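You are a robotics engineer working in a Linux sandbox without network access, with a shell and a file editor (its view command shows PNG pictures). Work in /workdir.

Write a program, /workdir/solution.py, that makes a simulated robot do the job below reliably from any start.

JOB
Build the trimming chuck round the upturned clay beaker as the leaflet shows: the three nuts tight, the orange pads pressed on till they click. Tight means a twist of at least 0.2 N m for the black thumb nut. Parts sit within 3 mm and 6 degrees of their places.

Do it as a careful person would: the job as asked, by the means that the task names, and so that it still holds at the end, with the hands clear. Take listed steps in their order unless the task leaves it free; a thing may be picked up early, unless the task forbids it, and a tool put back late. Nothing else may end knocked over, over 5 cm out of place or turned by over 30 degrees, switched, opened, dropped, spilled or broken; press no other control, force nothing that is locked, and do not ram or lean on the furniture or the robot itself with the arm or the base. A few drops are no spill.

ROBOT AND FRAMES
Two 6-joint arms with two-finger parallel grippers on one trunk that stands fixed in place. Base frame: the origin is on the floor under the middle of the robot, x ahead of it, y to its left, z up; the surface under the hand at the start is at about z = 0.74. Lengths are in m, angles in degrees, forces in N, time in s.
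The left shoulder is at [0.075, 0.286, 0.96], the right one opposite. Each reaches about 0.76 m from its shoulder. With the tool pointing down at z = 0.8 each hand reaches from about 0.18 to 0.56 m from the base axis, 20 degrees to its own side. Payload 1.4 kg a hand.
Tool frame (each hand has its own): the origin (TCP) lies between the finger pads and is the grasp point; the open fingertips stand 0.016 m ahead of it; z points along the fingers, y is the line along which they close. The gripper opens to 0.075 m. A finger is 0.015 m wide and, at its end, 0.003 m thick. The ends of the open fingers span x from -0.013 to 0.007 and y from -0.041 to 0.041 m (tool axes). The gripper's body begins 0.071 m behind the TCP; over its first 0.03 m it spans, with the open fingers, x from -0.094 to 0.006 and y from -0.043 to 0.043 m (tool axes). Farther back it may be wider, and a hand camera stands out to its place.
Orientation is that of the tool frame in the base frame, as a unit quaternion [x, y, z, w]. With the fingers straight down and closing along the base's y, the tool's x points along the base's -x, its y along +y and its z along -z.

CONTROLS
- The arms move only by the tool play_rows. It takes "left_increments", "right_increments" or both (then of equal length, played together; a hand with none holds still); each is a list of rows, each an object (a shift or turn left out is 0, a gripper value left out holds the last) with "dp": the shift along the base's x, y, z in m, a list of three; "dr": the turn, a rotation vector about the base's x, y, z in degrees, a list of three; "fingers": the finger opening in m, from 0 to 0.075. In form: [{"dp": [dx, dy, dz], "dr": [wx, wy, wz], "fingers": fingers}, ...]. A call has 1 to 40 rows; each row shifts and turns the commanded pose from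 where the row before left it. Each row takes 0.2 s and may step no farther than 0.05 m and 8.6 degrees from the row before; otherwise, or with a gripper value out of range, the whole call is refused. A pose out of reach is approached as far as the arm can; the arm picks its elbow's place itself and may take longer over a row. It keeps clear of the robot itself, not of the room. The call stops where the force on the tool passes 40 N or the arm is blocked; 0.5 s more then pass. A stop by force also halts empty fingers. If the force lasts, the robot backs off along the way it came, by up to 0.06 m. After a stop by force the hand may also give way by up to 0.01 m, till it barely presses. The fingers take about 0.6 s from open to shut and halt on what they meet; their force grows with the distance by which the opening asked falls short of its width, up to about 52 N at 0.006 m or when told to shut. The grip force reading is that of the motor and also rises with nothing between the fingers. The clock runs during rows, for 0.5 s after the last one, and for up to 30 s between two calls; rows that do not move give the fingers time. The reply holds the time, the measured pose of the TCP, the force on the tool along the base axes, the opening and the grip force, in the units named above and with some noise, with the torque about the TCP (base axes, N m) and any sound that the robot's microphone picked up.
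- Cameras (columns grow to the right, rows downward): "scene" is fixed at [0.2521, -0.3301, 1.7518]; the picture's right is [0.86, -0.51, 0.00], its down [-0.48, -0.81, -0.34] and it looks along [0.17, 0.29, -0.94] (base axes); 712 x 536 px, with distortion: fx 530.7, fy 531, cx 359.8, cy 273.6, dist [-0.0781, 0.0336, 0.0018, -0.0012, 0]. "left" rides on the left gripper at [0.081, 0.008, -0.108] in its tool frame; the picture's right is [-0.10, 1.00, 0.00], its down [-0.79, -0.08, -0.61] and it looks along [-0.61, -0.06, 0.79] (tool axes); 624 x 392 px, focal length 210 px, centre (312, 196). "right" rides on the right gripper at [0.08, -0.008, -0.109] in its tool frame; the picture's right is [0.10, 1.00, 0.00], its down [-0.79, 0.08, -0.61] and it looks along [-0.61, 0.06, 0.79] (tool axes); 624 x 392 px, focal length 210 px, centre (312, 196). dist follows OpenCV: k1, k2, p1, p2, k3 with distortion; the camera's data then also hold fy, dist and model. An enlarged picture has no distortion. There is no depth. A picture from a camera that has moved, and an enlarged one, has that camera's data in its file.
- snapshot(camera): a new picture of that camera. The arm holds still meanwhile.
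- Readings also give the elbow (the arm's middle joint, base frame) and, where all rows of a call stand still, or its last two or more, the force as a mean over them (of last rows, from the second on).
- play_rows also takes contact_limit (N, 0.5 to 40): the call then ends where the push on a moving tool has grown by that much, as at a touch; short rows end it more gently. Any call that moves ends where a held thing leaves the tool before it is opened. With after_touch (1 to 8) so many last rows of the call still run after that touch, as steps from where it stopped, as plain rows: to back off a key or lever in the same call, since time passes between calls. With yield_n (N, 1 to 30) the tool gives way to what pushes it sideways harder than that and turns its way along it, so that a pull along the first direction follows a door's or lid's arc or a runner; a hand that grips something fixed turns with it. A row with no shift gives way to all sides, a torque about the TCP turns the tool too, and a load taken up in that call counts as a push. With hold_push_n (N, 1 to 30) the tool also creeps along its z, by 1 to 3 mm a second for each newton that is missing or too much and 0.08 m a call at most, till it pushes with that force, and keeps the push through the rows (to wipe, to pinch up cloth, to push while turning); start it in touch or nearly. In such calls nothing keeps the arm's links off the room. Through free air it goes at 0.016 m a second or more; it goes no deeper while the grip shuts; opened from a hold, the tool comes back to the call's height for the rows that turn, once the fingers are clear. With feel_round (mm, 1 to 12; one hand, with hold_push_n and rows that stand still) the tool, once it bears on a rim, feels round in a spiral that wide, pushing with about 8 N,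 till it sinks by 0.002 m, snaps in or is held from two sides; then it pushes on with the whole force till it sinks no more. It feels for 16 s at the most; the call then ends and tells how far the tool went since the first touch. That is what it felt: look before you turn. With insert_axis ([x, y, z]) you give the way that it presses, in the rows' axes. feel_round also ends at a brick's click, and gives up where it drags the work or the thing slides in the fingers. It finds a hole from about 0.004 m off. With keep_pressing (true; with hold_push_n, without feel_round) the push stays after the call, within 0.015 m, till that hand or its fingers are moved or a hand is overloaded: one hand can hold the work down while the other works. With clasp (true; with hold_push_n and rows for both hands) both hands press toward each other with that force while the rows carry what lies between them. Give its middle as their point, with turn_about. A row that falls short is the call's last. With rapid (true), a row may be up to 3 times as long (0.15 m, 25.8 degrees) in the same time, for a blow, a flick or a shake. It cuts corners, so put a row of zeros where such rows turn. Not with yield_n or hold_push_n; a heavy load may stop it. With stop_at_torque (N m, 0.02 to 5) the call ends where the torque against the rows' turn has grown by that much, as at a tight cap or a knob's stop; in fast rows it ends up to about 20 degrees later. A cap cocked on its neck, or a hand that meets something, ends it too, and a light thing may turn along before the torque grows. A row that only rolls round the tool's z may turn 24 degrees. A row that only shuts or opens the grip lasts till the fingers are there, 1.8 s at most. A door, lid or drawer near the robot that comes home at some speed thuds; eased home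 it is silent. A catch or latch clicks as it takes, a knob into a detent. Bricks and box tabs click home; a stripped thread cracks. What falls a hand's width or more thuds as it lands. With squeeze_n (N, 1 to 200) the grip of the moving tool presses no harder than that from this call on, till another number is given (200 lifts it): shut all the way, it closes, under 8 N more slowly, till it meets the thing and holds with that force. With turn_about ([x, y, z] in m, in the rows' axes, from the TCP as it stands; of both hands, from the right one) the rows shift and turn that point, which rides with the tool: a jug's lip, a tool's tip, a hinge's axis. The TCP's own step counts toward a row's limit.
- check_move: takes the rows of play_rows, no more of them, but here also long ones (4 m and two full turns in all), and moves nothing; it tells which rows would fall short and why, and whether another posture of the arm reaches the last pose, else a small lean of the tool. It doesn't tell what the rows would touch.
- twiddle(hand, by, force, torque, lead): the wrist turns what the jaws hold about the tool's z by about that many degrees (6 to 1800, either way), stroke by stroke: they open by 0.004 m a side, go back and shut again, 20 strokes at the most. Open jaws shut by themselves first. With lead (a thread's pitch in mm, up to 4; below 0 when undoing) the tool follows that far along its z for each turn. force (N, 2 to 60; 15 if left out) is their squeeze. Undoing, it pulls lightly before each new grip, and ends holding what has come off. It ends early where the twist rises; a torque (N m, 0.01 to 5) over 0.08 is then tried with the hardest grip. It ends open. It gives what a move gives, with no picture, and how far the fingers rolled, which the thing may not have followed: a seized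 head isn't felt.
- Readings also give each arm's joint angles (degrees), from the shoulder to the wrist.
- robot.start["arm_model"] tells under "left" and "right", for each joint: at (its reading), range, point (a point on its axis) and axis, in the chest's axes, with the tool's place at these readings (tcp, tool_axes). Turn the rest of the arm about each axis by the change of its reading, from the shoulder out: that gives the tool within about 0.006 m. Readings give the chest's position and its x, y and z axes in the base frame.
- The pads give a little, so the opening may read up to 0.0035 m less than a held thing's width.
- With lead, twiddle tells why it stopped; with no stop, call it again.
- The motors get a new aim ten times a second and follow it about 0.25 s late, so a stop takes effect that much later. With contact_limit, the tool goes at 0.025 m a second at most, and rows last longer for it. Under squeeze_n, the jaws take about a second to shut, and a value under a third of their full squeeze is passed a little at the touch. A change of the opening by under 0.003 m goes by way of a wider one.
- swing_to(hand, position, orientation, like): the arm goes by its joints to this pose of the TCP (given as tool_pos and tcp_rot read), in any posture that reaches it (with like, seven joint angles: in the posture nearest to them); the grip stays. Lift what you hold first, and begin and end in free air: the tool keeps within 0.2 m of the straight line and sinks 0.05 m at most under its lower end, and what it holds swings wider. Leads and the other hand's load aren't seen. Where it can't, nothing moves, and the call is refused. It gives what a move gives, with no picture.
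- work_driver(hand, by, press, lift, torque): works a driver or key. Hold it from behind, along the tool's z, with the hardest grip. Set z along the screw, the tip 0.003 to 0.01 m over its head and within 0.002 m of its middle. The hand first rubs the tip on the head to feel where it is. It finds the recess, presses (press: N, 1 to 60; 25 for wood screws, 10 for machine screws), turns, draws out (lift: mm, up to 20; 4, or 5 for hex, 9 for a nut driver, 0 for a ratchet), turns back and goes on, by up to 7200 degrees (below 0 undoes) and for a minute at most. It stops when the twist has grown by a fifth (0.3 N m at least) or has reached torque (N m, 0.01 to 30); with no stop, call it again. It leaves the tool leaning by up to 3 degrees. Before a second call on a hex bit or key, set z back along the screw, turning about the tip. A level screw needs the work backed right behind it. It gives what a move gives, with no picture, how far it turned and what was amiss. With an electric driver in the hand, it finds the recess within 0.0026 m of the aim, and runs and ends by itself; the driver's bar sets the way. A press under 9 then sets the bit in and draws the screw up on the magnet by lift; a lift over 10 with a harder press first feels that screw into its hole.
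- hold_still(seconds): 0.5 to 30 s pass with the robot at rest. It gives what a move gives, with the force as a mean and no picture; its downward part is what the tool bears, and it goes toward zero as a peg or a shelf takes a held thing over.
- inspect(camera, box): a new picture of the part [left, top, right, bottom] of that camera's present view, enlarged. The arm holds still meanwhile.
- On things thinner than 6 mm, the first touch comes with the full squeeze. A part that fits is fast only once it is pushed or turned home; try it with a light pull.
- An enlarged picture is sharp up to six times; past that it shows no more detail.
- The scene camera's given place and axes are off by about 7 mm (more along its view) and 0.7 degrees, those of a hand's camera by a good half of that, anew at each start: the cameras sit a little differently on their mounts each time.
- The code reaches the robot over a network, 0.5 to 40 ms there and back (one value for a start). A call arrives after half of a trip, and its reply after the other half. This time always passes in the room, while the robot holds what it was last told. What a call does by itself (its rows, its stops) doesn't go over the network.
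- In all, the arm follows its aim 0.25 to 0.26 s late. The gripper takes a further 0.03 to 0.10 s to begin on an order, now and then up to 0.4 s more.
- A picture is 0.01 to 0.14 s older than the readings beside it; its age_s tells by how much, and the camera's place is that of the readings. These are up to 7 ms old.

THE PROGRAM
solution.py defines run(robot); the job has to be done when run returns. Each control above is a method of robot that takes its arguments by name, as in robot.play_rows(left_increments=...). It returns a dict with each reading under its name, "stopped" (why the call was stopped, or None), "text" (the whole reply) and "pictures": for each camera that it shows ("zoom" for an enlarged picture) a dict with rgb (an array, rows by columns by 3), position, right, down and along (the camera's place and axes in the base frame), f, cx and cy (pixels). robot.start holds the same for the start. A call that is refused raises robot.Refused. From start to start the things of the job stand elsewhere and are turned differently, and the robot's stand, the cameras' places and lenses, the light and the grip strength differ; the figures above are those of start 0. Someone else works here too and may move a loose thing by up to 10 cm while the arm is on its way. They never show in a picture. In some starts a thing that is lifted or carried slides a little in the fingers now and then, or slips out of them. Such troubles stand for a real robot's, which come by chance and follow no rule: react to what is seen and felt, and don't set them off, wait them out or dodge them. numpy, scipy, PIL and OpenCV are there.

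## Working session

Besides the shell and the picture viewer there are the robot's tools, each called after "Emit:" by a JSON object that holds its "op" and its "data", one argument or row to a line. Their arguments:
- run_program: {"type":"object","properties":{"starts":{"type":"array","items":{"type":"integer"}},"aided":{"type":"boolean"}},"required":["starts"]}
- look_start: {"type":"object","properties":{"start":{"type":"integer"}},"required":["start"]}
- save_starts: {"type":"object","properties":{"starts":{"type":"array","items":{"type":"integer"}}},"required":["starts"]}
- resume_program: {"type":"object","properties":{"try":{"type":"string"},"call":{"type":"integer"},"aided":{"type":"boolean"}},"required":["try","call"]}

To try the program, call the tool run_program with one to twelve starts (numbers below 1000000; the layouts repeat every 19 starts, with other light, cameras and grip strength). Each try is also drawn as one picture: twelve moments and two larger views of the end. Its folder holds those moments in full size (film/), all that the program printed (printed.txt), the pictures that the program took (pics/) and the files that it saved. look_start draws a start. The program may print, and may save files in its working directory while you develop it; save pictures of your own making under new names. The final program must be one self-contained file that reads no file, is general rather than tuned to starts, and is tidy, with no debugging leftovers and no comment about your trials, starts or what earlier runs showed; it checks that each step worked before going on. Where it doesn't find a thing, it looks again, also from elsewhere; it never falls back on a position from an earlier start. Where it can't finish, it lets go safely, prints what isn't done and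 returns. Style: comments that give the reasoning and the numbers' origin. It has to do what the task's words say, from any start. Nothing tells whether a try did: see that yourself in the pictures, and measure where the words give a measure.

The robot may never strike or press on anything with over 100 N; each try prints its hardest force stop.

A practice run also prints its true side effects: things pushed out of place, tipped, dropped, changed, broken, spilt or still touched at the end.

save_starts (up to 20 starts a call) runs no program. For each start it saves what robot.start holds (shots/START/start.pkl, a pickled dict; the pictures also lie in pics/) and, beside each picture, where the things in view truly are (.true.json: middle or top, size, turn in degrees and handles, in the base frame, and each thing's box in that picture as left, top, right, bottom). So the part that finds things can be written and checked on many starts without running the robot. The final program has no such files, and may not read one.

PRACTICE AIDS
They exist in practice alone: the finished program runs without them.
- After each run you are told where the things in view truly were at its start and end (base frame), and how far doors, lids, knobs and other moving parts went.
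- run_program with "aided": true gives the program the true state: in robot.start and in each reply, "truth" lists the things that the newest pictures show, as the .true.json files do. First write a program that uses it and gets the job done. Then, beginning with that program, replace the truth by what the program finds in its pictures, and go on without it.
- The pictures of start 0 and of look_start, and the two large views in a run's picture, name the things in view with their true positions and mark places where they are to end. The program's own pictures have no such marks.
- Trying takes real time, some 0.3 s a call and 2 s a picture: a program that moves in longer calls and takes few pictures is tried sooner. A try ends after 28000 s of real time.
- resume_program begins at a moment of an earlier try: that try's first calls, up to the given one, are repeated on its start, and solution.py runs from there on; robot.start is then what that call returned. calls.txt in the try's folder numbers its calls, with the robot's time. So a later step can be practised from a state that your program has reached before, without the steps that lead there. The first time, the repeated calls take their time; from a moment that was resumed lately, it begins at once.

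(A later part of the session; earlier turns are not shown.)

```bash
cd /workdir && cat src/10_geom.py src/20_fit.py
```

```text
import collections
import functools
import itertools

import cv2
import numpy as np
from scipy import ndimage
from scipy.linalg import block_diag
from scipy.spatial import ConvexHull
from scipy.spatial.transform import Rotation

MM = 0.001
DEG = np.pi / 180
UP = np.array([0.0, 0.0, 1.0])


# ---------------------------------------------------------------- poses

def rot(vector):
    """Rotation matrix of a rotation vector."""
    return cv2.Rodrigues(np.asarray(vector, float))[0]


def rotvec(matrix):
    return Rotation.from_matrix(matrix).as_rotvec()


def frame(position=(0, 0, 0), axes=None):
    pose = np.eye(4)
    pose[:3, 3] = position
    if axes is not None:
        pose[:3, :3] = axes
    return pose


def upright(x, y, z, yaw=0.0):
    return frame((x, y, z), rot(UP * yaw))


def inverse(pose):
    axes = pose[:3, :3].T
    return frame(-axes @ pose[:3, 3], axes)


def carry(pose, points):
    return np.asarray(points) @ pose[:3, :3].T + pose[:3, 3]


def nudged(pose, step):
    """The pose shifted by step[:3] and turned about its own origin by step[3:]."""
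    return frame(pose[:3, 3] + step[:3], rot(step[3:]) @ pose[:3, :3])


def shifted(pose, shift):
    return frame(pose[:3, 3] + shift, pose[:3, :3])


def raised(pose, height):
    return shifted(pose, UP * height)


def gap(pose, base):
    """The step that nudges base into pose."""
    return np.r_[pose[:3, 3] - base[:3, 3], rotvec(pose[:3, :3] @ base[:3, :3].T)]


def heading(pose):
    return np.arctan2(pose[1, 0], pose[0, 0])


def tilt(pose):
    return np.arccos(np.clip(pose[2, 2], -1, 1))


def wrap(angle):
    return (angle + np.pi) % (2 * np.pi) - np.pi


def norm(vector):
    return np.linalg.norm(vector, axis=-1)


def unit(vector):
    return vector / np.maximum(norm(vector), 1e-12)[..., None]


def apart(a, b):
    """Level distance between two poses."""
    return norm(a[:2, 3] - b[:2, 3])


# ---------------------------------------------------------------- shapes

class Convex:
    """A convex solid, kept as the planes that bound it."""

    def __init__(self, points):
        self.points = np.asarray(points, float)
        self.planes = np.unique(ConvexHull(self.points).equations.round(7), axis=0)
        self.middle = (self.points.min(0) + self.points.max(0)) / 2
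        self.reach = norm(self.points - self.middle).max()

    def distance(self, points):
        """Distance of points from the solid (a little short beside its edges)."""
        return (points @ self.planes[:, :3].T + self.planes[:, 3]).max(-1)

    def hides(self, points, eye, grow):
        """Whether the solid, grown by that much, lies between each point and the eye."""
        start = points @ self.planes[:, :3].T + self.planes[:, 3] - grow
        rate = (eye - points) @ self.planes[:, :3].T
        rate = np.where(np.abs(rate) < 1e-12, 1e-12, rate)
        cross = -start / rate
        enter = np.where(rate < 0, cross, 0).max(1)
        leave = np.where(rate > 0, cross, 1).min(1)
        return enter < leave


def corners(xs, ys, zs):
    return np.array(list(itertools.product(xs, ys, zs)), float)


def ring(radius, height, count):
    angle = np.arange(count) * 2 * np.pi / count
    return np.c_[radius * np.cos(angle), radius * np.sin(angle), np.full(count, height)]


class Shape:
    """A part as its visible edges and the convex solids that it is made of.

    The builders take millimetres and an optional place within the part.
    """

    def __init__(self):
        self.circles, self.flanks, self.lines, self.solids = [], [], [], []

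    def turned(self, profile, rims, at=np.eye(4)):
        """A body of revolution from (radius, height) pairs; rims index its sharp ones."""
        profile = np.array(profile, float) * MM
        self.circles += [(at, *profile[i]) for i in rims]
        for low, high in zip(profile, profile[1:]):
            if high[1] > low[1]:
                self.solids.append(Convex(carry(at, np.r_[ring(*low, 24), ring(*high, 24)])))
            if high[1] - low[1] > 2.4 * MM:
                self.flanks.append((at, *low, *high))
        return self

    def hole(self, radius, height, at=np.eye(4)):
        self.circles.append((at, radius * MM, height * MM))
        return self

    def block(self, xs, ys, zs, at=np.eye(4)):
        points = corners(xs, ys, zs) * MM
        self.solids.append(Convex(carry(at, points)))
        for a, b in itertools.combinations(points, 2):
            if np.count_nonzero(a - b) == 1:
                self.lines.append(carry(at, [a, b]))
        return self

    def bounds(self):
        points = np.concatenate([solid.points for solid in self.solids])
        return points.min(0), points.max(0)

    @property
    def height(self):
        return self.bounds[1][2]

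    @property
    def middle(self):
        return sum(self.bounds) / 2

    @property
    def reach(self):
        return (self.bounds[1] - self.bounds[0]).max() * 0.6

    def edges(self, eye, step):
        """Points a step apart on every edge and outline seen from eye, and their tangents."""
        points, tangents = [], []
        for at, radius, height in self.circles:
            circle = ring(radius, height, int(np.clip(2 * np.pi * radius / step, 16, 700)))
            points.append(carry(at, circle))
            tangents.append(np.cross(UP, circle) / radius @ at[:3, :3].T)
        lines = list(self.lines)
        for at, r0, z0, r1, z1 in self.flanks:
            # The outline of a cone is where its normal is square to the line of sight.
            x, y, z = carry(inverse(at), eye)
            cosine = (r0 + (z - z0) * (r1 - r0) / (z1 - z0)) / max(np.hypot(x, y), 1e-9)
            if abs(cosine) < 0.98:
                for angle in np.arctan2(y, x) + np.array([-1, 1]) * np.arccos(cosine):
                    c, s = np.cos(angle), np.sin(angle)
                    lines.append(carry(at, [[r0 * c, r0 * s, z0], [r1 * c, r1 * s, z1]]))
        for a, b in lines:
            count = int(np.clip(norm(b - a) / step, 1, 200))
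            points.append(a + np.outer((np.arange(count) + 0.5) / count, b - a))
            tangents.append(np.tile(unit(b - a), (count, 1)))
        return np.concatenate(points), np.concatenate(tangents)


def hidden(points, eye, blockers):
    """Which points are covered; blockers are (solids, pose, margin)."""
    covered = np.zeros(len(points), bool)
    for solids, pose, grow in blockers:
        back = inverse(pose)
        local, source = carry(back, points), carry(back, eye)
        rays = unit(local - source)
        for solid in solids:
            near = norm(np.cross(rays, solid.middle - source)) < solid.reach + 2 * abs(grow)
            near &= ~covered
            if near.any():
                covered[near] = solid.hides(local[near], source, grow)
    return covered


# ---------------------------------------------------------------- fitting shapes to pictures

class Picture:
    """An enlarged (hence undistorted) picture and the camera pose that came with it."""

    def __init__(self, data):
        self.rgb = np.ascontiguousarray(data["rgb"])
        self.f = float(data["f"])
        self.centre = np.array([data["cx"], data["cy"]]) - 0.5  # pixel indices, not corners
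        u, _, vt = np.linalg.svd(np.array([data["right"], data["down"], data["along"]]).T)
        self.given = frame(data["position"], u @ vt)
        self.size = np.array(self.rgb.shape[1::-1])
        # The root lifts edges between dark things (nut, fingers) nearer to those of light ones.
        self.tone = cv2.GaussianBlur(16 * np.sqrt(self.rgb.astype(np.float32) + 8), (0, 0), 0.8)

    def grain(self):
        """Which way edges run; doubled angles count alike from either side and cancel clutter."""
        dx, dy = (cv2.Sobel(self.tone, cv2.CV_32F, *d, scale=1 / 8) for d in ((1, 0), (0, 1)))
        xx, xy, yy = (dx * dx).sum(2), (dx * dy).sum(2), (dy * dy).sum(2)
        grain = np.dstack([xx - yy, 2 * xy]) / (xx + yy + (2 * Sighting.FAINT) ** 2)[..., None]
        return 2 * cv2.GaussianBlur(grain, (0, 0), 2)   # an edge two pixels off still counts

    def project(self, camera, points):
        local = carry(inverse(camera), points)
        depth = np.maximum(local[..., 2], 1e-3)
        return local[..., :2] / depth[..., None] * self.f + self.centre, depth

    def rays(self, camera, pixels):
        flat = (np.asarray(pixels, float) - self.centre) / self.f
        return np.concatenate([flat, np.ones_like(flat[..., :1])], -1) @ camera[:3, :3].T

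    def ground(self, camera, pixels, height):
        """Where the rays through pixels meet the level plane at that height."""
        rays = self.rays(camera, pixels)
        return camera[:3, 3] + rays * ((height - camera[2, 3]) / rays[..., 2])[..., None]

    def inside(self, pixels, border=3):
        return ((pixels >= border) & (pixels < self.size - border)).all(-1)

    def steps(self, pixels, normals, reach):
        """Strength of the colour step at each whole offset up to reach along the normals."""
        offsets = np.arange(-reach - 1, reach + 2)
        line = pixels[:, None] + offsets[None, :, None] * normals[:, None]
        along = normals[:, None, ::-1] * [1, -1]
        colour = sum(cv2.remap(self.tone, (line + k * along).astype(np.float32), None,
                               cv2.INTER_LINEAR, borderMode=cv2.BORDER_REPLICATE)
                     for k in (-1.5, 0, 1.5)) / 3
        return norm(colour[:, 2:] - colour[:, :-2]) / 2


class Unknown:
    """A pose to be fitted: its first guess within its parent, and the doubt (covariance) of that."""

    def __init__(self, guess, doubt=None, parent=None):
        self.local = self.guess = guess
        self.doubt = self.spread = doubt
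        self.parent = parent

    @property
    def pose(self):
        return self.parent.pose @ self.local if self.parent else self.local

    def chain(self):
        """This pose and those it rides on, as far as they are free to change."""
        return ([] if self.doubt is None else [self]) + (self.parent.chain() if self.parent else [])


def doubt(shift, turn):
    """Covariance of a pose from its likely error in millimetres and degrees."""
    error = np.r_[np.broadcast_to(shift, 3) * MM, np.broadcast_to(turn, 3) * DEG]
    return np.diag(error ** 2 + 1e-12)


class Sighting:
    """One shape in one picture: ties the pose of a camera to the pose of a thing."""

    FAINT = 2.2  # colour step per pixel that the grain of a picture seldom reaches

    def __init__(self, picture, camera, shape, thing, blockers=lambda: ()):
        self.picture, self.camera, self.shape, self.thing = picture, camera, shape, thing
        self.blockers = blockers
        self.count, self.matched = 0, 0

    def trace(self, spacing=4.0):
        """Lay out the edge points that should be visible at the present poses."""
        picture, camera, pose = self.picture, self.camera.pose, self.thing.pose
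        eye = camera[:3, 3]
        step = spacing * norm(pose[:3, 3] - eye) / picture.f
        local, tangents = self.shape.edges(carry(inverse(pose), eye), step)
        points = carry(pose, local)
        pixels, depth = picture.project(camera, points)
        ahead = picture.project(camera, points + 1e-4 * tangents @ pose[:3, :3].T)[0]
        keep = picture.inside(pixels) & (depth > 0.075)    # any nearer, small flaws of a shape loom large
        blockers = [(self.shape.solids, pose, -0.05 * MM), *self.blockers()]
        keep[keep] = ~hidden(points[keep], eye, blockers)
        self.local, self.pixels = local[keep], pixels[keep]
        self.normals = unit(ahead - pixels)[keep][:, ::-1] * [1, -1]
        self.count = len(self.local)

    def search(self, reach):
        """Note every colour step within reach of each edge point."""
        self.trace()
        self.matched = 0
        if self.count:
            steps = self.picture.steps(self.pixels, self.normals, reach + 1)
            before, here, after = steps[:, :-2], steps[:, 1:-1], steps[:, 2:]
            peak = (here >= before) & (here > after) & (here > self.FAINT)
            bend = np.minimum(before - 2 * here + after, -1e-6)
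            self.offsets = np.arange(-reach, reach + 1) + np.clip((before - after) / bend / 2, -1, 1)
            self.worth = peak * here ** 2 / (here ** 2 + (2 * self.FAINT) ** 2)

    def moved(self):
        """How far each point has gone along its normal since it was traced."""
        pixels = self.picture.project(self.camera.pose, carry(self.thing.pose, self.local))[0]
        return ((pixels - self.pixels) * self.normals).sum(1)

    def blur(self):
        """The likely error (pixels) of the worst placed point."""
        unknowns = list(dict.fromkeys(self.thing.chain() + self.camera.chain()))
        slopes = self.slopes(unknowns)
        return np.sqrt(((slopes @ block_diag(*(u.spread for u in unknowns))) * slopes).sum(1).max())

    def misses(self, width):
        """Each point's distance (pixels) from its likeliest step, and the trust in that pairing."""
        miss = self.offsets - self.moved()[:, None]
        trust = self.worth / (1 + (miss / width) ** 2) ** 2
        best = np.arange(self.count), trust.argmax(1)
        return miss[best], trust[best]

    def slopes(self, unknowns):
        """How far each point moves along its normal as each of the unknowns is nudged."""
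        camera = self.camera.pose
        points = carry(self.thing.pose, self.local)
        local = carry(inverse(camera), points)
        radial = (self.normals * local[:, :2]).sum(1) / local[:, 2]
        pull = np.c_[self.normals, -radial] * (self.picture.f / local[:, 2:]) @ camera[:3, :3].T
        slopes = np.zeros((self.count, len(unknowns), 6))
        for sign, end in ((1, self.thing), (-1, self.camera)):
            for link in end.chain():
                axes = link.parent.pose[:3, :3] if link.parent else np.eye(3)
                lever = np.cross(points - link.pose[:3, 3], pull)
                slopes[:, unknowns.index(link)] += sign * np.c_[pull @ axes, lever @ axes]
        return slopes.reshape(self.count, -1)

    @property
    def share(self):
        return self.matched / max(self.count, 1)


def solve(sightings, pairing):
    """One Gauss-Newton step for all poses; pairing gives a sighting's misses and their weights."""
    unknowns = list(dict.fromkeys(u for s in sightings for u in s.thing.chain() + s.camera.chain()))
    normal = block_diag(*(np.linalg.inv(u.doubt) for u in unknowns))
    force = normal @ np.concatenate([gap(u.guess, u.local) for u in unknowns])
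    for sighting in (s for s in sightings if s.count):
        miss, weight = pairing(sighting)
        slopes = sighting.slopes(unknowns)
        normal += slopes.T @ (slopes * weight[:, None])
        force += slopes.T @ (weight * miss)
    scale = np.outer(*[np.diag(normal) ** -0.5] * 2)
    spread = np.linalg.inv(normal * scale) * scale
    step = spread @ force
    for i, unknown in enumerate(unknowns):
        own = slice(6 * i, 6 * i + 6)
        unknown.local, unknown.spread = nudged(unknown.local, step[own]), spread[own, own]


def adjust(sightings, widths=(6, 3, 1.5, 1.0)):
    """Fit all poses at once: robust least squares on the edges, from coarse to fine."""
    def pairing(sighting):
        miss, trust = sighting.misses(width)
        sighting.matched = int(((np.abs(miss) < 1.5) & (trust > 0.02)).sum())
        # Neighbouring points share their errors, so some ten count as one.
        return miss, trust / (10 * (0.4 * width) ** 2)

    for width in widths:
        for sighting in sightings:
            sighting.search(int(2.5 * width + 2))
        for _ in range(4):
            solve(sightings, pairing)


def align(sightings):
    """Bring each shape roughly onto its picture, searching as far as its doubt calls for."""
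    def pairing(sighting):
        wanted = shifts.get(sighting)
        if wanted is None:
            return np.zeros(sighting.count), np.zeros(sighting.count)
        return sighting.normals @ wanted - sighting.moved(), np.full(sighting.count, 0.3 / sighting.count)

    shifts = {}
    for sighting in sightings:
        sighting.trace(spacing=6.0)
        if sighting.count >= 8:
            shift, score = best_shift(sighting, int(min(3 * sighting.blur() + 6, 200)))
            if score > 0.25:
                shifts[sighting] = shift
    for _ in range(2):
        solve(sightings, pairing)


def best_shift(sighting, reach):
    """The picture shift (pixels) that lays a shape best on edges running its way, and how well."""
    sighting.trace(spacing=6.0)
    if sighting.count < 8:
        return np.zeros(2), 0.0
    normals = sighting.normals
    field = np.pad(sighting.picture.grain, ((reach, reach), (reach, reach), (0, 0)))
    wanted = np.c_[normals[:, 0] ** 2 - normals[:, 1] ** 2, 2 * normals.prod(1)].astype(np.float32)
    score = np.zeros((2 * reach + 1, 2 * reach + 1), np.float32)
    for (x, y), way in zip(sighting.pixels.round().astype(int), wanted):
        score += field[y:y + 2 * reach + 1, x:x + 2 * reach + 1] @ way
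    y, x = np.unravel_index(score.argmax(), score.shape)
    return np.array([x, y]) - reach, float(score.max()) / sighting.count
```

```bash
cd /workdir && cat src/30_parts.py src/40_arm.py
```

```text
# ---------------------------------------------------------------- the parts and the hand
# Sizes are the kit's own, in millimetres, taken from enlarged pictures of each part.
# A part's origin is the middle of its underside; the slider's lies under its socket,
# with x running to its stud hole. The plate's origin is the middle of its face.

TABLE = 0.74
PLATE_FACE = TABLE + 36 * MM
STUD_CIRCLE = 92.6 * MM
STUD_HEIGHT = 24 * MM
SLIDER_SPAN = 42.4 * MM     # from the socket to the stud hole
SLIDER_BAR = 11.8 * MM
SOCKET_MOUTH = 22 * MM
SOCKET_FLOOR = 4 * MM
PIN_HOLE = 14 * MM          # depth of the plate's centre hole
RACK_HOLES = [frame((x * MM, 0, 5 * MM)) for x in (-66, -22, 22, 66)]
ROD_COLLAR = 59 * MM        # top of the collar, on which the pad comes to rest
SLOTS = [upright(0, 0, 0, k * 120 * DEG) for k in range(3)]


def plate_shape():
    shape = Shape().turned([(112, -15.5), (112, 0)], [0, 1]).hole(6.6, 0)
    for slot in SLOTS:
        for side in (-1, 1):
            shape.block((62.7, 106.9), (12.5 * side, 16.5 * side), (0, 4), slot)
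        shape.turned([(2.9, 0), (2.9, 23), (1.9, 24)], [2], slot @ frame((STUD_CIRCLE, 0, 0)))
    return shape


def rack_shape():
    shape = Shape().block((-82, 82), (-20, 20), (0, 25))
    for hole in RACK_HOLES:
        shape.hole(4.4, 20, hole)
    return shape


SHAPES = {
    "plate": plate_shape(),
    "slider": Shape().turned([(10.6, 0), (10.6, 20.7), (9.1, 22.2)], [0, 1, 2]).hole(5.2, 22.2)
                     .block((9.2, 56.2), (-11.9, 11.9), (0, 11.6))
                     .hole(3.6, 11.6, frame((SLIDER_SPAN, 0, 0))),
    "nut": Shape().turned([(7, 0), (7, 3), (13.3, 3), (13.6, 4), (13.6, 13), (13, 14)], [2, 5]).hole(3.4, 14),
    "pin": Shape().turned([(5, 0), (6, 1), (6, 45), (5, 46)], [1, 2, 3]),
    "cone": Shape().turned([(29.6, 0), (29.6, 10), (21.1, 24)], [0, 2]).hole(6.3, 24),
    "beaker": Shape().turned([(35.7, 0), (26.6, 103), (26.1, 105)], [0, 2]),
    "rod": Shape().turned([(3, 0), (4, 1), (4, 55), (7.5, 55), (7.5, 59), (4, 59), (4, 71), (3, 72)],
                          [1, 3, 4, 6, 7]),
    "pad": Shape().turned([(17, 0), (19, 2), (19, 16), (17, 18)], [0, 1, 2, 3]),
    "spinner": Shape().turned([(21, 0), (21, 5), (10, 7.5), (10, 18), (8.5, 19.4)], [0, 1, 2, 4]),
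    "rack": rack_shape(),
}

# How each part is held: width between the fingers, height of the fingertips over its
# underside (mm), and squeeze (N). The tips stay above whatever the part is set into or
# between; the damp clay gets a light grip.
GRIPS = {
    "slider": (21.2, 13.5, 200), "nut": (27.0, 3.5, 200), "pin": (12.0, 29.0, 200),
    "cone": (59.2, 3.0, 200), "beaker": (58.0, 72.0, 40), "rod": (8.0, 60.5, 200),
    "pad": (38.0, 4.0, 200), "spinner": (20.0, 9.0, 200),
}
# Close by the beaker the fingers need more room, so there these parts may also be held less
# deeply: so many millimetres higher, and so many nearer to the fingertips.
PLAIN = (0, 0)
SHALLOW_GRIPS = {"rod": [(3, 0)], "pad": [(6.5, 0), (6.5, 4), (6.5, 7)]}
WIDE_OPEN = 0.075
RELEASE = 4 * MM    # how far each finger stands off a part that has been let go
PAD_MIDDLE = np.array([-1.5, 0, 7]) * MM    # tool frame: the middle of the fingers' narrow ends
FINGER_ENDS = np.array([[6.5, 0, 16], [-5, 0, 16]]) * MM
# A finger's sections from its tip back: tool z, far edge's x, thickness.
FINGER = [(16, -5, 2.6), (-13, -27, 7.7), (-46, -58, 21), (-59, -94, 25), (-73, -94, 25)]


def finger_outline():
    """The edges of the open fingers that the hand's own camera sees against the room."""
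    shape = Shape()
    inner = [(-5, 0, 14), (-8.7, 0, 10), (-16.1, 0, 2), (-21.6, 0, -6), (-26.3, 0, -14)]
    outer = [(6, 2.5, 14), (6, 3.4, 10), (6, 7.7, -14), (6, 21, -46)]
    for side in (-1, 1):
        for edge in ([(4, 0, 14)] + inner, outer):
            points = (np.array(edge) * MM + [0, WIDE_OPEN / 2, 0]) * [1, side, 1]
            shape.lines += list(zip(points, points[1:]))
    return shape


@functools.lru_cache(None)
def hand_solids(opening_mm, side):
    """Fingers, gripper body, wrist, camera and camera stalk, in the tool frame."""
    pieces = [[(x, sign * (opening_mm / 2 + y), z) for z, far, thick in ends
               for x in (6.5, far) for y in (0, thick)]
              for sign in (-1, 1) for ends in zip(FINGER, FINGER[1:])]
    across = 9 if side == "left" else -9
    cube = corners((-13, 13), (-13, 13), (-13, 13)) @ rot([0, -37.7 * DEG, 0]).T
    pieces += [corners((-94, 6), (-46, 46), (-97, -71)),
               np.r_[ring(31, -95, 8), ring(36, -135, 8), ring(36, -205, 8)] + [-44, 0, 0],
               cube + [91.5, across, -124],
               corners((-15, 85), (0, across), (-133, -121))]
    return [Convex(np.array(piece) * MM) for piece in pieces]


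def skin(solids, step):
    """Points about a step apart on the solids' surfaces."""
    found = []
    for solid in solids:
        for corner in solid.points[ConvexHull(solid.points).simplices]:
            n = int(norm(corner - np.roll(corner, 1, 0)).max() / step * 1.5) + 1
            i, j = np.tril_indices(n + 1)
            found.append(np.c_[n - i, j, i - j] / n @ corner)
    points = np.concatenate(found)
    cells = (points / step).round() @ [1, 1e3, 1e6]
    thinned = points[np.unique(cells, return_index=True)[1]]
    return np.concatenate([thinned] + [s.points for s in solids if len(s.points) <= 16])


@functools.lru_cache(None)
def hand_skin(opening_mm, side):
    solids = hand_solids(opening_mm, side)
    return np.r_[skin([solids[0], solids[4]], 4 * MM), skin(solids, 11 * MM)]


@functools.lru_cache(None)
def part_skin(kind, step):
    return skin(SHAPES[kind].solids, step)


class Thing:
    """A part, where it is believed to be, and how sure that is."""

    def __init__(self, kind, pose, spread=None):
        self.kind, self.pose, self.spread = kind, pose, spread
        self.shape = SHAPES[kind]
        self.fitted = False     # built into the chuck
        self.watched = False    # the scene camera has seen it where it is believed to be

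    @property
    def place(self):
        return self.pose[:3, 3]

    @property
    def middle(self):
        return carry(self.pose, self.shape.middle)


def tool_axes(azimuth, pitch, roll=0.0):
    """Fingers pointing down, leant by pitch toward azimuth, then rolled about themselves."""
    return rot(UP * azimuth) @ rot([0, -pitch, 0]) @ np.diag([-1.0, 1, -1]) @ rot(UP * roll)


def open_for(kind, spare=7 * MM):
    """The opening that leaves that much on each side of a part."""
    return min(GRIPS[kind][0] * MM + 2 * spare, WIDE_OPEN)


def azimuth_of(tool):
    return np.arctan2(-tool[..., 0, 1], tool[..., 1, 1])


def grip_pose(kind, pose, azimuth, pitch, depth=PLAIN):
    """The tool pose that holds an upright part, plainly with its axis through the middle of the pads."""
    axes = tool_axes(azimuth, pitch)
    position = pose[:3, 3] - axes @ PAD_MIDDLE - depth[1] * MM * rot(UP * azimuth)[:, 0]
    position[2] = pose[2, 3] + (GRIPS[kind][1] + depth[0]) * MM - (FINGER_ENDS @ axes[2]).min()
    return frame(position, axes)


def rake_pose(thing, angle, slope):
    """Where a slider lies on its side to draw a part toward angle with the top face of its bar.

    The bar slopes down to just over the table, or over the part's flange.
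    """
    width, tips, _ = GRIPS[thing.kind]
    way = rot(UP * angle)[:, 0]
    along = rot(way * slope) @ np.cross(way, UP)
    axes = np.c_[along, np.cross(way, along), way]
    low = tips if tips < 15 else 3      # a tall part is pushed at its foot
    height = low + 12 * abs(np.cos(slope)) + 2 * np.sin(slope)
    end = UP * height - way * width / 2 + along * [1, 1, 0] * 14 * abs(np.cos(slope)) ** 0.5
    return frame(thing.place + end * MM - axes @ [54 * MM, 0, SLIDER_BAR], axes)


# ---------------------------------------------------------------- the arms

class Trouble(Exception):
    """A step did not work out; the text says how."""


class Linkage:
    """Closed-form kinematics of one arm, from the lengths in the robot's own arm model."""

    def __init__(self, model, chest):
        used = [0, 1, 3, 4, 5, 6]   # the model's third joint does not exist on this arm
        points = np.array(model["point"])[used] + chest
        axes = unit(np.array(model["axis"])[used])
        self.limits = np.array(model["range"])[used] * DEG
        self.base = points[0] * [1, 1, 0]
        out = unit((points[3] - self.base) * [1, 1, 0])
        tool = frame(np.array(model["tcp"]) + chest, np.array(model["tool_axes"]).T)
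        wrist = points[4] + axes[4] * ((points[5] - points[4]) @ axes[4])
        self.wrist = carry(inverse(tool), wrist)
        self.shoulder = np.array([(points[1] - self.base) @ out, points[1][2]])
        self.links = norm(np.diff([*points[1:4], wrist], axis=0))
        # The readings of the model's own pose fix the zero and the sense of every joint.
        across = np.cross(UP, out)
        self.sense = np.sign([axes[0] @ UP, *(axes[1:4] @ across), axes[4] @ out,
                              axes[5] @ tool[:3, 2]])
        self.zero = 0.0
        self.zero = np.array(model["at"])[used] * DEG - self.solve(tool)[0]

    def solve(self, poses):
        """Joint angles for tool poses, with the joints' points and axes and the spare reach."""
        z, y = poses[..., :3, 2], poses[..., :3, 1]
        wrist = poses[..., :3, :3] @ self.wrist + poses[..., :3, 3]
        out = unit((wrist - self.base) * [1, 1, 0])
        across = np.cross(UP, out)

        def dot(a, b):
            return (a * b).sum(-1)

        def in_plane(angle):
            return np.sin(angle)[..., None] * out + np.cos(angle)[..., None] * UP

        last = unit(z - dot(z, across)[..., None] * across)
        shoulder = self.base + self.shoulder[0] * out + self.shoulder[1] * UP
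        fourth = wrist - self.links[2] * last
        line = fourth - shoulder
        upper, fore, span = self.links[0], self.links[1], norm(line)
        bend = np.arccos(np.clip((span ** 2 - upper ** 2 - fore ** 2) / (2 * upper * fore), -1, 1))
        lift = (np.arctan2(dot(line, out), line[..., 2])
                - np.arctan2(fore * np.sin(bend), upper + fore * np.cos(bend)))
        dip = np.pi - np.arctan2(dot(last, out), -last[..., 2])
        swivel = np.cross(last, across)
        side = np.cross(swivel, z)
        angles = np.stack([np.arctan2(out[..., 1], out[..., 0]), lift, bend, dip - lift - bend,
                           np.arcsin(dot(z, across)),
                           np.arctan2(dot(np.cross(side, y), z), dot(side, y))], -1)
        points = [self.base + 0 * out, shoulder, shoulder + upper * in_plane(lift), fourth, wrist, wrist]
        axes = [UP + 0 * out, across, across, across, swivel, z]
        return (angles * self.sense + self.zero, np.stack(points, -2), np.stack(axes, -2),
                upper + fore - span)

    def room(self, poses):
        """How far inside the workspace poses lie (m); a degree of a joint counts as 2 mm."""
        angles, _, _, spare = self.solve(poses)
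        inside = np.minimum(angles - self.limits[:, 0], self.limits[:, 1] - angles)
        inside[..., 2] = self.limits[2, 1] - angles[..., 2]    # a straight elbow is in spare
        return np.minimum(spare, inside.min(-1) / DEG * 2 * MM)


class Arm:
    """One arm: its commands, and a Kalman filter on where its tool truly is.

    The tool's true pose differs from the reading by a shift and turn of the whole arm, an
    offset in each joint, sag in the three pitch joints, and a rest that changes with posture.
    """

    REST = doubt(1.2, 0.35)

    def __init__(self, robot, side):
        self.robot, self.side = robot, side
        start = robot.start
        self.linkage = Linkage(start["arm_model"][side], np.array(start["chest position"]))
        self.error = np.zeros(21)
        # Sized by the stated errors: a centimetre for the whole, degrees in the wrist.
        self.covariance = block_diag(
            doubt((12, 12, 4), (0.3, 0.3, 0.7)),
            np.diag((np.array([0.7, 0.7, 1, 2, 2, 2, 1.5, 2, 6]) * DEG) ** 2), self.REST)
        self.angles = None
        self.take(start)
        self.command = self.reading
        self.given_mount = inverse(self.reading) @ Picture(start["pictures"][side]).given
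        self.mount = self.given_mount
        self.held = self.grip = self.grip_spread = self.taken_from = None
        self.heard, self.calibrated = "", False

    def take(self, reply):
        side = self.side
        self.opening = reply[side + "_gripper_width"]
        self.force = np.array(reply[side + "_ft_force"])
        self.torque = np.array(reply[side + "_ft_torque"])
        self.note(frame(reply[side + "_tool_pos"],
                        Rotation.from_quat(reply[side + "_tcp_rot"]).as_matrix()))

    def note(self, reading):
        """Take in a new reading; the more the joints moved, the less the old rest says."""
        angles = self.linkage.solve(reading)[0]
        if self.angles is not None:
            kept = np.r_[np.ones(15), np.full(6, np.exp(-norm(angles - self.angles) / (25 * DEG)))]
            self.error *= kept
            self.covariance *= np.outer(kept, kept)
            self.covariance[15:, 15:] += self.REST * (1 - kept[-1] ** 2)
        self.reading, self.angles = reading, angles

    def effect(self, reading):
        """How each entry of the error nudges the tool at that reading (or those readings)."""
        angles, points, axes, _ = self.linkage.solve(reading)
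        tip = reading[..., None, :3, 3]
        joints = np.concatenate([np.cross(axes, tip - points), axes], -1)
        whole = np.eye(6) + np.zeros_like(joints)
        whole[..., 3:, :3] = np.cross(np.eye(3), tip - points[..., 1:2, :])
        weight = (points[..., 4:5, :] + tip) / 2
        levers = (np.cross(UP, weight - points[..., 1:4, :]) * axes[..., 1:2, :]).sum(-1)
        kept = np.exp(-norm(angles - self.angles) / (25 * DEG))[..., None, None]
        rows = [whole, joints, joints[..., 1:4, :] * levers[..., None], kept * np.eye(6)]
        return np.concatenate(rows, -2).swapaxes(-1, -2)

    @property
    def pose(self):
        return nudged(self.reading, self.effect(self.reading) @ self.error)

    @property
    def spread(self):
        effect = self.effect(self.reading)
        return effect @ self.covariance @ effect.T

    def learn(self, tool):
        """Fold a fit of the tool's pose, begun from pose and spread, into the filter."""
        gain = self.covariance @ self.effect(self.reading).T @ np.linalg.inv(tool.doubt)
        self.error += gain @ gap(tool.local, tool.guess)
        self.covariance -= gain @ (tool.doubt - tool.spread) @ gain.T
        self.covariance[15:, 15:] += doubt(0.1, 0.03)   # readings are steady to 0.1 mm

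    def as_read(self, pose):
        """The reading at which the tool will truly be at that pose."""
        reading = pose
        for _ in range(2):
            reading = nudged(pose, -self.effect(reading) @ self.error)
        return reading

    def roughly_as_read(self, poses):
        """The same for many poses at once, good enough to judge their reach."""
        poses = np.array(poses)
        step = self.effect(poses) @ self.error
        turn = Rotation.from_rotvec(-step[..., 3:].reshape(-1, 3)).as_matrix()
        poses[..., :3, 3] -= step[..., :3]
        poses[..., :3, :3] = turn.reshape(*poses.shape[:-2], 3, 3) @ poses[..., :3, :3]
        return poses

    def room(self, poses):
        return self.linkage.room(self.roughly_as_read(poses))

    def solids(self, opening=None):
        return hand_solids(round((self.opening if opening is None else opening) / MM), self.side)

    def skin(self, opening=None):
        opening = self.opening if opening is None else opening
        return hand_skin(2 * round(opening / MM / 2), self.side)

    def bearing(self, place):
        """Direction and distance of a place from the arm's base."""
        way = np.asarray(place)[..., :2] - self.linkage.base[:2]
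        return np.arctan2(way[..., 1], way[..., 0]), norm(way)

    def play(self, commands, fingers=None, **options):
        """Send command poses (as read), one a row; whether the arm went through them all."""
        rows, last = [], self.command
        for command in commands:
            step = gap(command, last)
            parts = int(max(norm(step[:3]) / 0.049, norm(step[3:]) / (8.5 * DEG))) + 1
            row = {"dp": (step[:3] / parts).tolist(), "dr": (step[3:] / DEG / parts).tolist()}
            if fingers is not None:
                row["fingers"] = float(np.clip(fingers, 0, WIDE_OPEN))
            rows += [row] * parts
            last = command
        for first in range(0, len(rows), 40):
            reply = self.robot.play_rows(**{self.side + "_increments": rows[first:first + 40]},
                                         **options)
            self.take(reply)
            self.heard += "".join(line for line in reply["text"].split("\n") if "heard" in line)
            if reply["stopped"] or "out of reach" in reply["text"]:
                # The controller has dropped the rest and goes on from where the tool got to.
                self.command = self.reading
                return False
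        self.command = last
        return True

    def reach_for(self, poses, fingers=None, **options):
        """Go through true poses; a last row of rest lets the arm catch up."""
        commands = [self.as_read(pose) for pose in poses]
        return self.play(commands + commands[-1:], fingers, **options)

    def follow(self, poses, fingers=None):
        """The same through free air, where the reading also tells what is truly commanded.

        Part of the lag is friction, which turns with the motion, so only a share is believed;
        least in height, where the lag has to tell a touch.
        """
        if not self.reach_for(poses, fingers):
            raise Trouble(f"the {self.side} arm was stopped on its way")
        self.command = nudged(self.command, self.lag * [0.4, 0.4, 0.15, 0.4, 0.4, 0.4])

    def glide(self, pose, step=6 * MM, fingers=None):
        """A short straight move."""
        self.follow(between(self.pose, pose, step), fingers)

    @property
    def lag(self):
        return gap(self.reading, self.command)

    def set_fingers(self, opening, **options):
        self.play([self.command] * 2, opening, **options)


def between(start, end, step, turn=6 * DEG):
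    """Poses along the straight way, the end included."""
    way = gap(end, start)
    count = int(max(norm(way[:3]) / step, norm(way[3:]) / turn)) + 1
    return [nudged(start, way * (i + 1) / count) for i in range(count)]
```

```bash
cd /workdir && cat src/50_room.py src/60_eyes.py
```

```text
# ---------------------------------------------------------------- keeping clear of things

class Relief:
    """Heights of all that stands on the table, swollen sideways by a series of margins."""

    CELL = 2 * MM
    CORNER = np.array([-0.3, -0.9])     # the map covers what the two arms can reach
    CELLS = (650, 950)
    LAYERS = 14

    def __init__(self, ground, things):
        height = ground.copy()
        for thing in things:
            points = carry(thing.pose, part_skin(thing.kind, 1.5 * MM))
            np.maximum.at(height.ravel(), self.cells(points), points[:, 2])
        layers = [height]
        for i in range(1, self.LAYERS):     # crosses and squares in turn add up to an octagon
            shape = cv2.MORPH_CROSS if i % 2 else cv2.MORPH_RECT
            layers.append(cv2.dilate(layers[-1], cv2.getStructuringElement(shape, (3, 3))))
        self.layers = np.stack(layers).reshape(self.LAYERS, -1)

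    @classmethod
    def cells(cls, points):
        index = ((points[..., :2] - cls.CORNER) / cls.CELL + 0.5).astype(int)
        return np.ravel_multi_index(np.moveaxis(index, -1, 0), cls.CELLS, mode="clip")

    @classmethod
    def places(cls):
        return np.moveaxis(np.indices(cls.CELLS), 0, -1) * cls.CELL + cls.CORNER

    @classmethod
    def bare(cls, arms):
        """The table, and the beam that carries the arms with the berth the controller gives it."""
        x, y = np.moveaxis(cls.places() - np.mean([arm.error[:2] for arm in arms], 0), -1, 0)
        return np.where((x < 0.16) & (np.abs(y) < 0.447), 0.9, TABLE).astype(np.float32)

    def clearance(self, points):
        """Sideways room (m) of each set of points; below zero where they touch something."""
        cells, heights = self.cells(points), points[..., 2]
        sets, close = np.nonzero(self.layers[-1, cells] > heights)
        free = (self.layers[:, cells[sets, close]] <= heights[sets, close]).sum(0)
        layers = np.full(len(points), self.LAYERS)
        np.minimum.at(layers, sets, free)
        return (layers - 1) * self.CELL


def outline(arm, poses, opening=None, load=None):
    """Points on the hand, wrist, forearm and a held load, for each tool pose.

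    They are lowered by what a tilt of two degrees can do, so that the margin under the
    gripper's body is wider than that under the fingertips.
    """
    poses = np.asarray(poses)
    local = arm.skin(opening)
    if load is not None:
        local = np.r_[local, load]
    points = local @ poses[:, :3, :3].transpose(0, 2, 1) + poses[:, None, :3, 3]
    points[..., 2] -= 0.5 * MM + 0.035 * norm(local)
    _, joints, axes, _ = arm.linkage.solve(poses)
    across = axes[:, 1, None] * 0.04    # half the width of the links
    spine = spread_along(joints[:, 2:5], 9) - 0.05 * UP
    return np.concatenate([points, spine, spine + across, spine - across], 1)


def spread_along(corners, count):
    """Points along each line that joins the corners, count to a piece."""
    shares = np.linspace(0, 1, count)[:, None]
    points = corners[:, :-1, None] * (1 - shares) + corners[:, 1:, None] * shares
    return points.reshape(len(corners), -1, 3)


def beads(arm, poses):
    """Centres of balls, some 5 cm in radius, that together hold the arm at each pose."""
    poses = np.asarray(poses)
    hand = np.array([(-10, 0, -15), (-50, 0, -70), (0, 0, -70), (-44, 0, -120), (70, 0, -120)]) * MM
    return np.concatenate([spread_along(arm.linkage.solve(poses)[1][:, 1:5], 6),
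                           hand @ poses[:, :3, :3].transpose(0, 2, 1) + poses[:, None, :3, 3]], 1)


def berth(arm, poses, other, other_poses=()):
    """Room (m) between the arm at each pose and the other, where that is and is about to be."""
    theirs = beads(other, [other.pose, *other_poses]).reshape(-1, 3)
    between_them = beads(arm, poses)[:, :, None] - theirs
    return norm(between_them).min((1, 2)) - 0.10


def pulled_in(arm, poses, spare=8 * MM):
    """The poses drawn toward the arm's base as far as needed to leave it some spare reach."""
    poses = np.array(poses)
    for _ in range(4):
        short = np.maximum(spare - arm.linkage.solve(arm.roughly_as_read(poses))[3], 0)
        poses[:, :2, 3] -= unit(poses[:, :2, 3] - arm.linkage.base[:2]) * short[:, None]
    return poses


def sweep(arm, start, end, step):
    """Poses from start to end, swinging round the arm's base as the joints would."""
    def polar(pose):
        bearing, radius = arm.bearing(pose[:3, 3])
        azimuth = azimuth_of(pose)
        lean = rot(-UP * azimuth) @ pose[:3, :3]
        return np.array([bearing, radius, pose[2, 3], bearing + wrap(azimuth - bearing)]), lean

    (first, lean), (last, final_lean) = polar(start), polar(end)
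    change, turn = last - first, rotvec(final_lean @ lean.T)
    length = norm(change[:3] * [max(first[1], last[1]), 1, 1])
    count = int(max(length / step, np.hypot(change[3], norm(turn)) / (7.5 * DEG))) + 1
    poses = []
    for share in np.arange(1, count + 1) / count:
        bearing, radius, height, azimuth = first + share * change
        position = arm.linkage.base + [radius * np.cos(bearing), radius * np.sin(bearing), height]
        poses.append(frame(position, rot(UP * azimuth) @ rot(turn * share) @ lean))
    return poses


def climb(arm, pose, clearance):
    """Poses that lead upward from a pose, swerving or leaning only where reach or room run out."""
    def ease(poses):
        return np.minimum(arm.room(poses), 8 * MM), np.minimum(clearance(poses), 12 * MM)

    moves = np.array(list(itertools.product((-1, 0, 1), (-1, 0, 1), (0, 1), (-1, 0, 1))))
    worth = (3 * moves[:, 2] - 0.5 * norm(moves[:, [0, 1, 3]])) * MM - ~moves.any(1)
    (room,), (clear,) = ease([pose])
    for _ in range(40):
        options = [raised(pose, 15 * MM)]
        rooms, clears = ease(options)
        best = 0
        if rooms[0] < room or clears[0] < clear:
            options = [nudged(pose, np.r_[move[:3] * [7, 7, 12] * MM, pose[:3, 1] * move[3] * 3 * DEG])
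                       for move in moves]
            rooms, clears = ease(options)
            allowed = (rooms >= min(room, 2 * MM)) & (clears >= min(clear, 4 * MM))
            best = np.where(allowed, worth + rooms + clears, -2).argmax()
        pose, room, clear = options[best], rooms[best], clears[best]
        yield pose


def route(arm, start, goal, relief, opening=None):
    """The lowest way up, across and down that keeps well clear of things, or None."""
    load = None if arm.held is None else carry(arm.grip, part_skin(arm.held.kind, 5 * MM))
    pace = 0.04 if load is None else 0.03

    def clearance(poses, under=0.0):
        return relief.clearance(outline(arm, poses, opening, load) - under * UP)

    legs = [start], [goal]
    climbs = [climb(arm, leg[0], clearance) for leg in legs]
    for height in np.arange(min(start[2, 3], goal[2, 3]), 1.1, 15 * MM):
        for leg, onward in zip(legs, climbs):
            while leg[-1][2, 3] < height - 5 * MM and (pose := next(onward, None)) is not None:
                leg.append(pose)
        tops = [leg[-1] for leg in legs]
        across = pulled_in(arm, sweep(arm, *tops, pace / 3))
        # The arm trails its command and cuts corners, hence 15 mm under it and beside it.
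        if clearance([tops[0], *across], 15 * MM).min() >= 15 * MM and arm.room(across).min() >= 2 * MM:
            return [*legs[0][1:], *pulled_in(arm, sweep(arm, *tops, pace)), *legs[1][::-1]]
    return None


PITCHES = np.arange(-39, 67, 3) * DEG
TURN_STEP = 5 * DEG
AZIMUTHS = np.arange(72) * TURN_STEP


@functools.lru_cache(None)
def grip_table(kind, depth):
    """Tool poses on a part at the origin, for each pitch and azimuth."""
    return np.array([[grip_pose(kind, np.eye(4), azimuth, pitch, depth) for azimuth in AZIMUTHS]
                     for pitch in PITCHES])


def awkwardness(arm, poses, relief, openings, rise=25 * MM, slack=0.0, view=True):
    """How awkward each tool pose is, to be reached from that far above (inf: impossible).

    A lean, a turned wrist, a stretched arm, a narrow gap and a blocked view each cost precision.
    """
    turn = wrap(azimuth_of(poses) - arm.bearing(poses[..., :3, 3])[0])
    pitch = np.arctan2(-poses[..., 2, 0], -poses[..., 2, 2])
    costs = np.abs(pitch - 12 * DEG) / (30 * DEG) + (turn / (70 * DEG)) ** 2
    possible = arm.linkage.room(poses) > -25 * MM
    near = poses[possible]
    if len(near):
        above = near.copy()
        above[:, 2, 3] += rise
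        room = np.minimum(arm.room(near), arm.room(above))
        extra = np.where(room < 2 * MM + slack, np.inf, 3 * np.exp(-np.abs(room) / (10 * MM)))
        reached = np.isfinite(extra)
        if reached.any():
            clear = np.min([relief.clearance(outline(arm, near[reached], o)) for o in openings], 0)
            extra[reached] += np.where(clear < MM + slack, np.inf, 6 * np.exp(-clear / (5 * MM)))
            sight = np.linspace(arm.mount[:3, 3], PAD_MIDDLE, 20)[:-3]
            sight = sight @ near[:, :3, :3].transpose(0, 2, 1) + near[:, None, :3, 3]
            extra += view * (relief.clearance(sight) < 8 * MM)
        costs[possible] += extra
    costs[~possible] = np.inf
    return costs


def grip_costs(arm, kind, place, relief, spare=7 * MM, lean=None, depth=PLAIN, **options):
    """The awkwardness of holding a part that stands (or leans) at place, for each pitch and azimuth."""
    openings = open_for(kind, spare), open_for(kind, 0)
    return awkwardness(arm, frame(place, lean) @ grip_table(kind, depth), relief, openings, **options)


class Carry:
    """The best way to take a part from one place to another, for each turn it may be given.

    The pitch must be the same at both ends for the part to stay upright. Costs are
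    tables by arm, pitch and azimuth; a round part may be turned by any amount.
    """

    def __init__(self, kind, here, there):
        turns = np.arange(len(AZIMUTHS))
        self.total = np.stack([here + np.roll(there, -turn, -1) for turn in turns])
        costs = self.total.min((1, 2, 3))
        self.turns = turns if kind == "slider" else np.full_like(turns, costs.argmin())
        self.costs = costs[self.turns]

    def choice(self, turn, arms):
        """The arm, the pitch, and the azimuths at the two ends."""
        turn = self.turns[turn]
        arm, pitch, azimuth = np.unravel_index(self.total[turn].argmin(), self.total.shape[1:])
        return arms[arm], PITCHES[pitch], AZIMUTHS[azimuth], AZIMUTHS[azimuth] + AZIMUTHS[turn]


def chained(first, second):
    """Costs of two carries in a row by total turn, and the first one's share of that turn."""
    table = np.stack([cost + np.roll(second, turn) for turn, cost in enumerate(first)])
    return table.min(0), table.argmin(0)


# ---------------------------------------------------------------- looking

STANDING = doubt((4, 4, 0.2), (0.1, 0.1, 4))        # a loose part as the scene camera places it
FRESH_GRIP = doubt(2, 3)
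FOUND = 0.4     # share of a part's visible edges that a picture must bear out
GONE = 0.25     # and the share that bare table or a shadow may feign
RESTLESS = doubt(0.2, 0.3)      # what a held part may do between two looks


class Eyes:
    """The three cameras, and joint fits of the hands and the parts to their pictures."""

    def __init__(self, robot, arms, things):
        self.robot, self.arms, self.things = robot, arms, things
        self.lenses = {name: robot.start["pictures"][name] for name in ("scene", "left", "right")}
        # The stated error of the scene camera, which is larger along its view.
        self.scene = Picture(self.lenses["scene"]).given
        self.scene_spread = doubt((8, 8, 14), 0.8)

    def camera(self, arm):
        return self.scene if arm is None else arm.pose @ arm.mount

    def enlarge(self, name, box, scale=1):
        data = self.robot.inspect(camera=name, box=[int(round(v)) for v in box])["pictures"]["zoom"]
        rgb = cv2.resize(data["rgb"], None, fx=scale, fy=scale)
        return Picture({**data, "rgb": rgb, **{key: data[key] * scale for key in ("f", "cx", "cy")}})

    def shoot(self, arm, centre, radius):
        """A picture, by a hand's camera or else the scene's, of a ball that big round centre."""
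        name = arm.side if arm else "scene"
        lens = self.lenses[name]
        size = np.array(lens["rgb"].shape[1::-1])
        local = carry(inverse(self.camera(arm)), centre)
        local[2] = max(local[2], 0.02)
        flat = local[:2] / local[2]
        k1, k2 = lens.get("dist", (0, 0))[:2]
        middle = flat * (1 + k1 * (flat @ flat) + k2 * (flat @ flat) ** 2) * lens["f"]
        # Enlarging past six times shows no more.
        half = size / 2 * np.clip(2 * radius / local[2] * lens["f"] / size[1], 1 / 6, 1)
        middle = np.clip(middle + [lens["cx"], lens["cy"]], half, size - half)
        picture = self.enlarge(name, [*(middle - half), *(middle + half)])
        picture.arm = arm
        if arm:
            arm.note(picture.given @ inverse(arm.given_mount))
        return picture

    def calibrate(self, arm):
        """Find where the camera truly sits on its hand, from the outline of the open fingers."""
        arm.set_fingers(WIDE_OPEN)
        picture = self.enlarge(arm.side, [225, 140, 399, 250])
        arm.mount = arm.given_mount = inverse(arm.reading) @ picture.given
        fits = []
        for depth in np.arange(-9, 10, 3) * MM:     # a wrong scale would match one finger only
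            camera = Unknown(arm.given_mount, doubt(4, 0.2))
            camera.local = shifted(camera.guess, camera.guess[:3, 2] * depth)
            fits.append(Sighting(picture, camera, finger_outline(), Unknown(np.eye(4))))
            align(fits[-1:])
            adjust(fits[-1:], (8, 5, 3, 1.5, 1))
        best = max(fits, key=lambda fit: fit.share)
        arm.mount = best.camera.local
        return best.share > 0.8

    def blockers(self, picture, camera, poses, tools):
        """What may hide things in a picture, each as (owner, solids, pose, margin)."""
        found = [(thing, thing.shape.solids, unknown, 0.3 * MM) for thing, unknown in poses.items()]
        for arm in self.arms:
            if arm is picture.arm:
                found.append((arm, arm.solids()[:9], tools[arm], 1 * MM))
            else:
                found.append((arm, arm.solids(), tools[arm], 2.5 * MM))
                joints = arm.linkage.solve(arm.pose)[1]
                links = [Convex(np.concatenate([corners(*[(-0.045, 0.045)] * 3) + end for end in ends]))
                         for ends in zip(joints[1:4], joints[2:5])]
                found.append((arm, links, Unknown(np.eye(4)), 0.0))
        return found

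    def sightings(self, picture, camera, poses, tools, shown):
        """A sighting of each of the shown things that lies within the picture."""
        eye = camera.pose[:3, 3]

        def cone(solids, unknown):
            points = carry(unknown.pose, [solid.middle for solid in solids])
            middle = points.mean(0)
            reach = (norm(points - middle) + [solid.reach for solid in solids]).max() + 0.02
            return unit(middle - eye), np.arcsin(min(reach / norm(middle - eye), 1))

        def overlap(a, b):
            return np.arccos(np.clip(a[0] @ b[0], -1, 1)) < a[1] + b[1]

        middle, corner = unit(picture.rays(camera.pose, [picture.size / 2, (0, 0)]))
        view = middle, 1.3 * np.arccos(middle @ corner)
        blockers = [(b, cone(b[1], b[2])) for b in self.blockers(picture, camera, poses, tools)]
        found = {}
        for thing in shown:
            own = cone(thing.shape.solids, poses[thing])
            if overlap(own, view):
                near = [b for b, other in blockers
                        if b[0] is not thing and (b[0] in self.arms or overlap(own, other))]
                found[thing] = Sighting(picture, camera, thing.shape, poses[thing],
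                                        lambda near=near: [(s, u.pose, g) for _, s, u, g in near])
        return found

    def study(self, pictures, wanted, learn=True):
        """Fit the hands and the things to pictures just taken.

        Returns the share of each wanted thing's visible edges that was found (None if too
        few are visible). Only what was found is learnt from.
        """
        tools = {arm: Unknown(arm.pose, arm.spread) for arm in self.arms}
        scene = Unknown(self.scene, self.scene_spread)
        poses = {thing: Unknown(thing.pose, thing.spread) for thing in self.things}
        for arm in self.arms:
            if arm.held:
                poses[arm.held] = Unknown(arm.grip, arm.grip_spread + RESTLESS, tools[arm])
        shown = [*wanted, *(t for t in self.things if t not in wanted and t.fitted)]
        cameras = {arm: Unknown(arm.mount, None, tools[arm]) for arm in self.arms} | {None: scene}
        seen = [self.sightings(p, cameras[p.arm], poses, tools, shown) for p in pictures]
        every = [sighting for group in seen for sighting in group.values()]
        if not every:
            return dict.fromkeys(wanted)
        align([s for group in seen for thing, s in group.items() if thing in wanted] or every)
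        adjust(every)
        shares = {}
        for thing in shown:
            own = [group[thing] for group in seen if thing in group]
            count = sum(s.count for s in own)
            shares[thing] = sum(s.matched for s in own) / count if count >= 12 else None
        self.last = seen, shares  # DEV
        if not learn or any(shares[thing] is not None and shares[thing] < FOUND for thing in wanted):
            return {thing: shares[thing] for thing in wanted}
        for arm in self.arms:
            if tools[arm].spread is not tools[arm].doubt:
                arm.learn(tools[arm])
        self.scene, self.scene_spread = scene.local, scene.spread + doubt(0.1, 0.01)
        for thing in shown:
            unknown = poses[thing]
            if unknown.doubt is not None and (shares[thing] or 0) >= FOUND:
                thing.pose = unknown.pose
                holder = next((arm for arm in self.arms if arm.held is thing), None)
                if holder:
                    holder.grip, holder.grip_spread = unknown.local, unknown.spread
                else:
                    # Half of the old doubt is kept, as one look shares its errors with the next.
                    thing.spread = (unknown.spread + thing.spread) / 2
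        return {thing: shares[thing] for thing in wanted}
```

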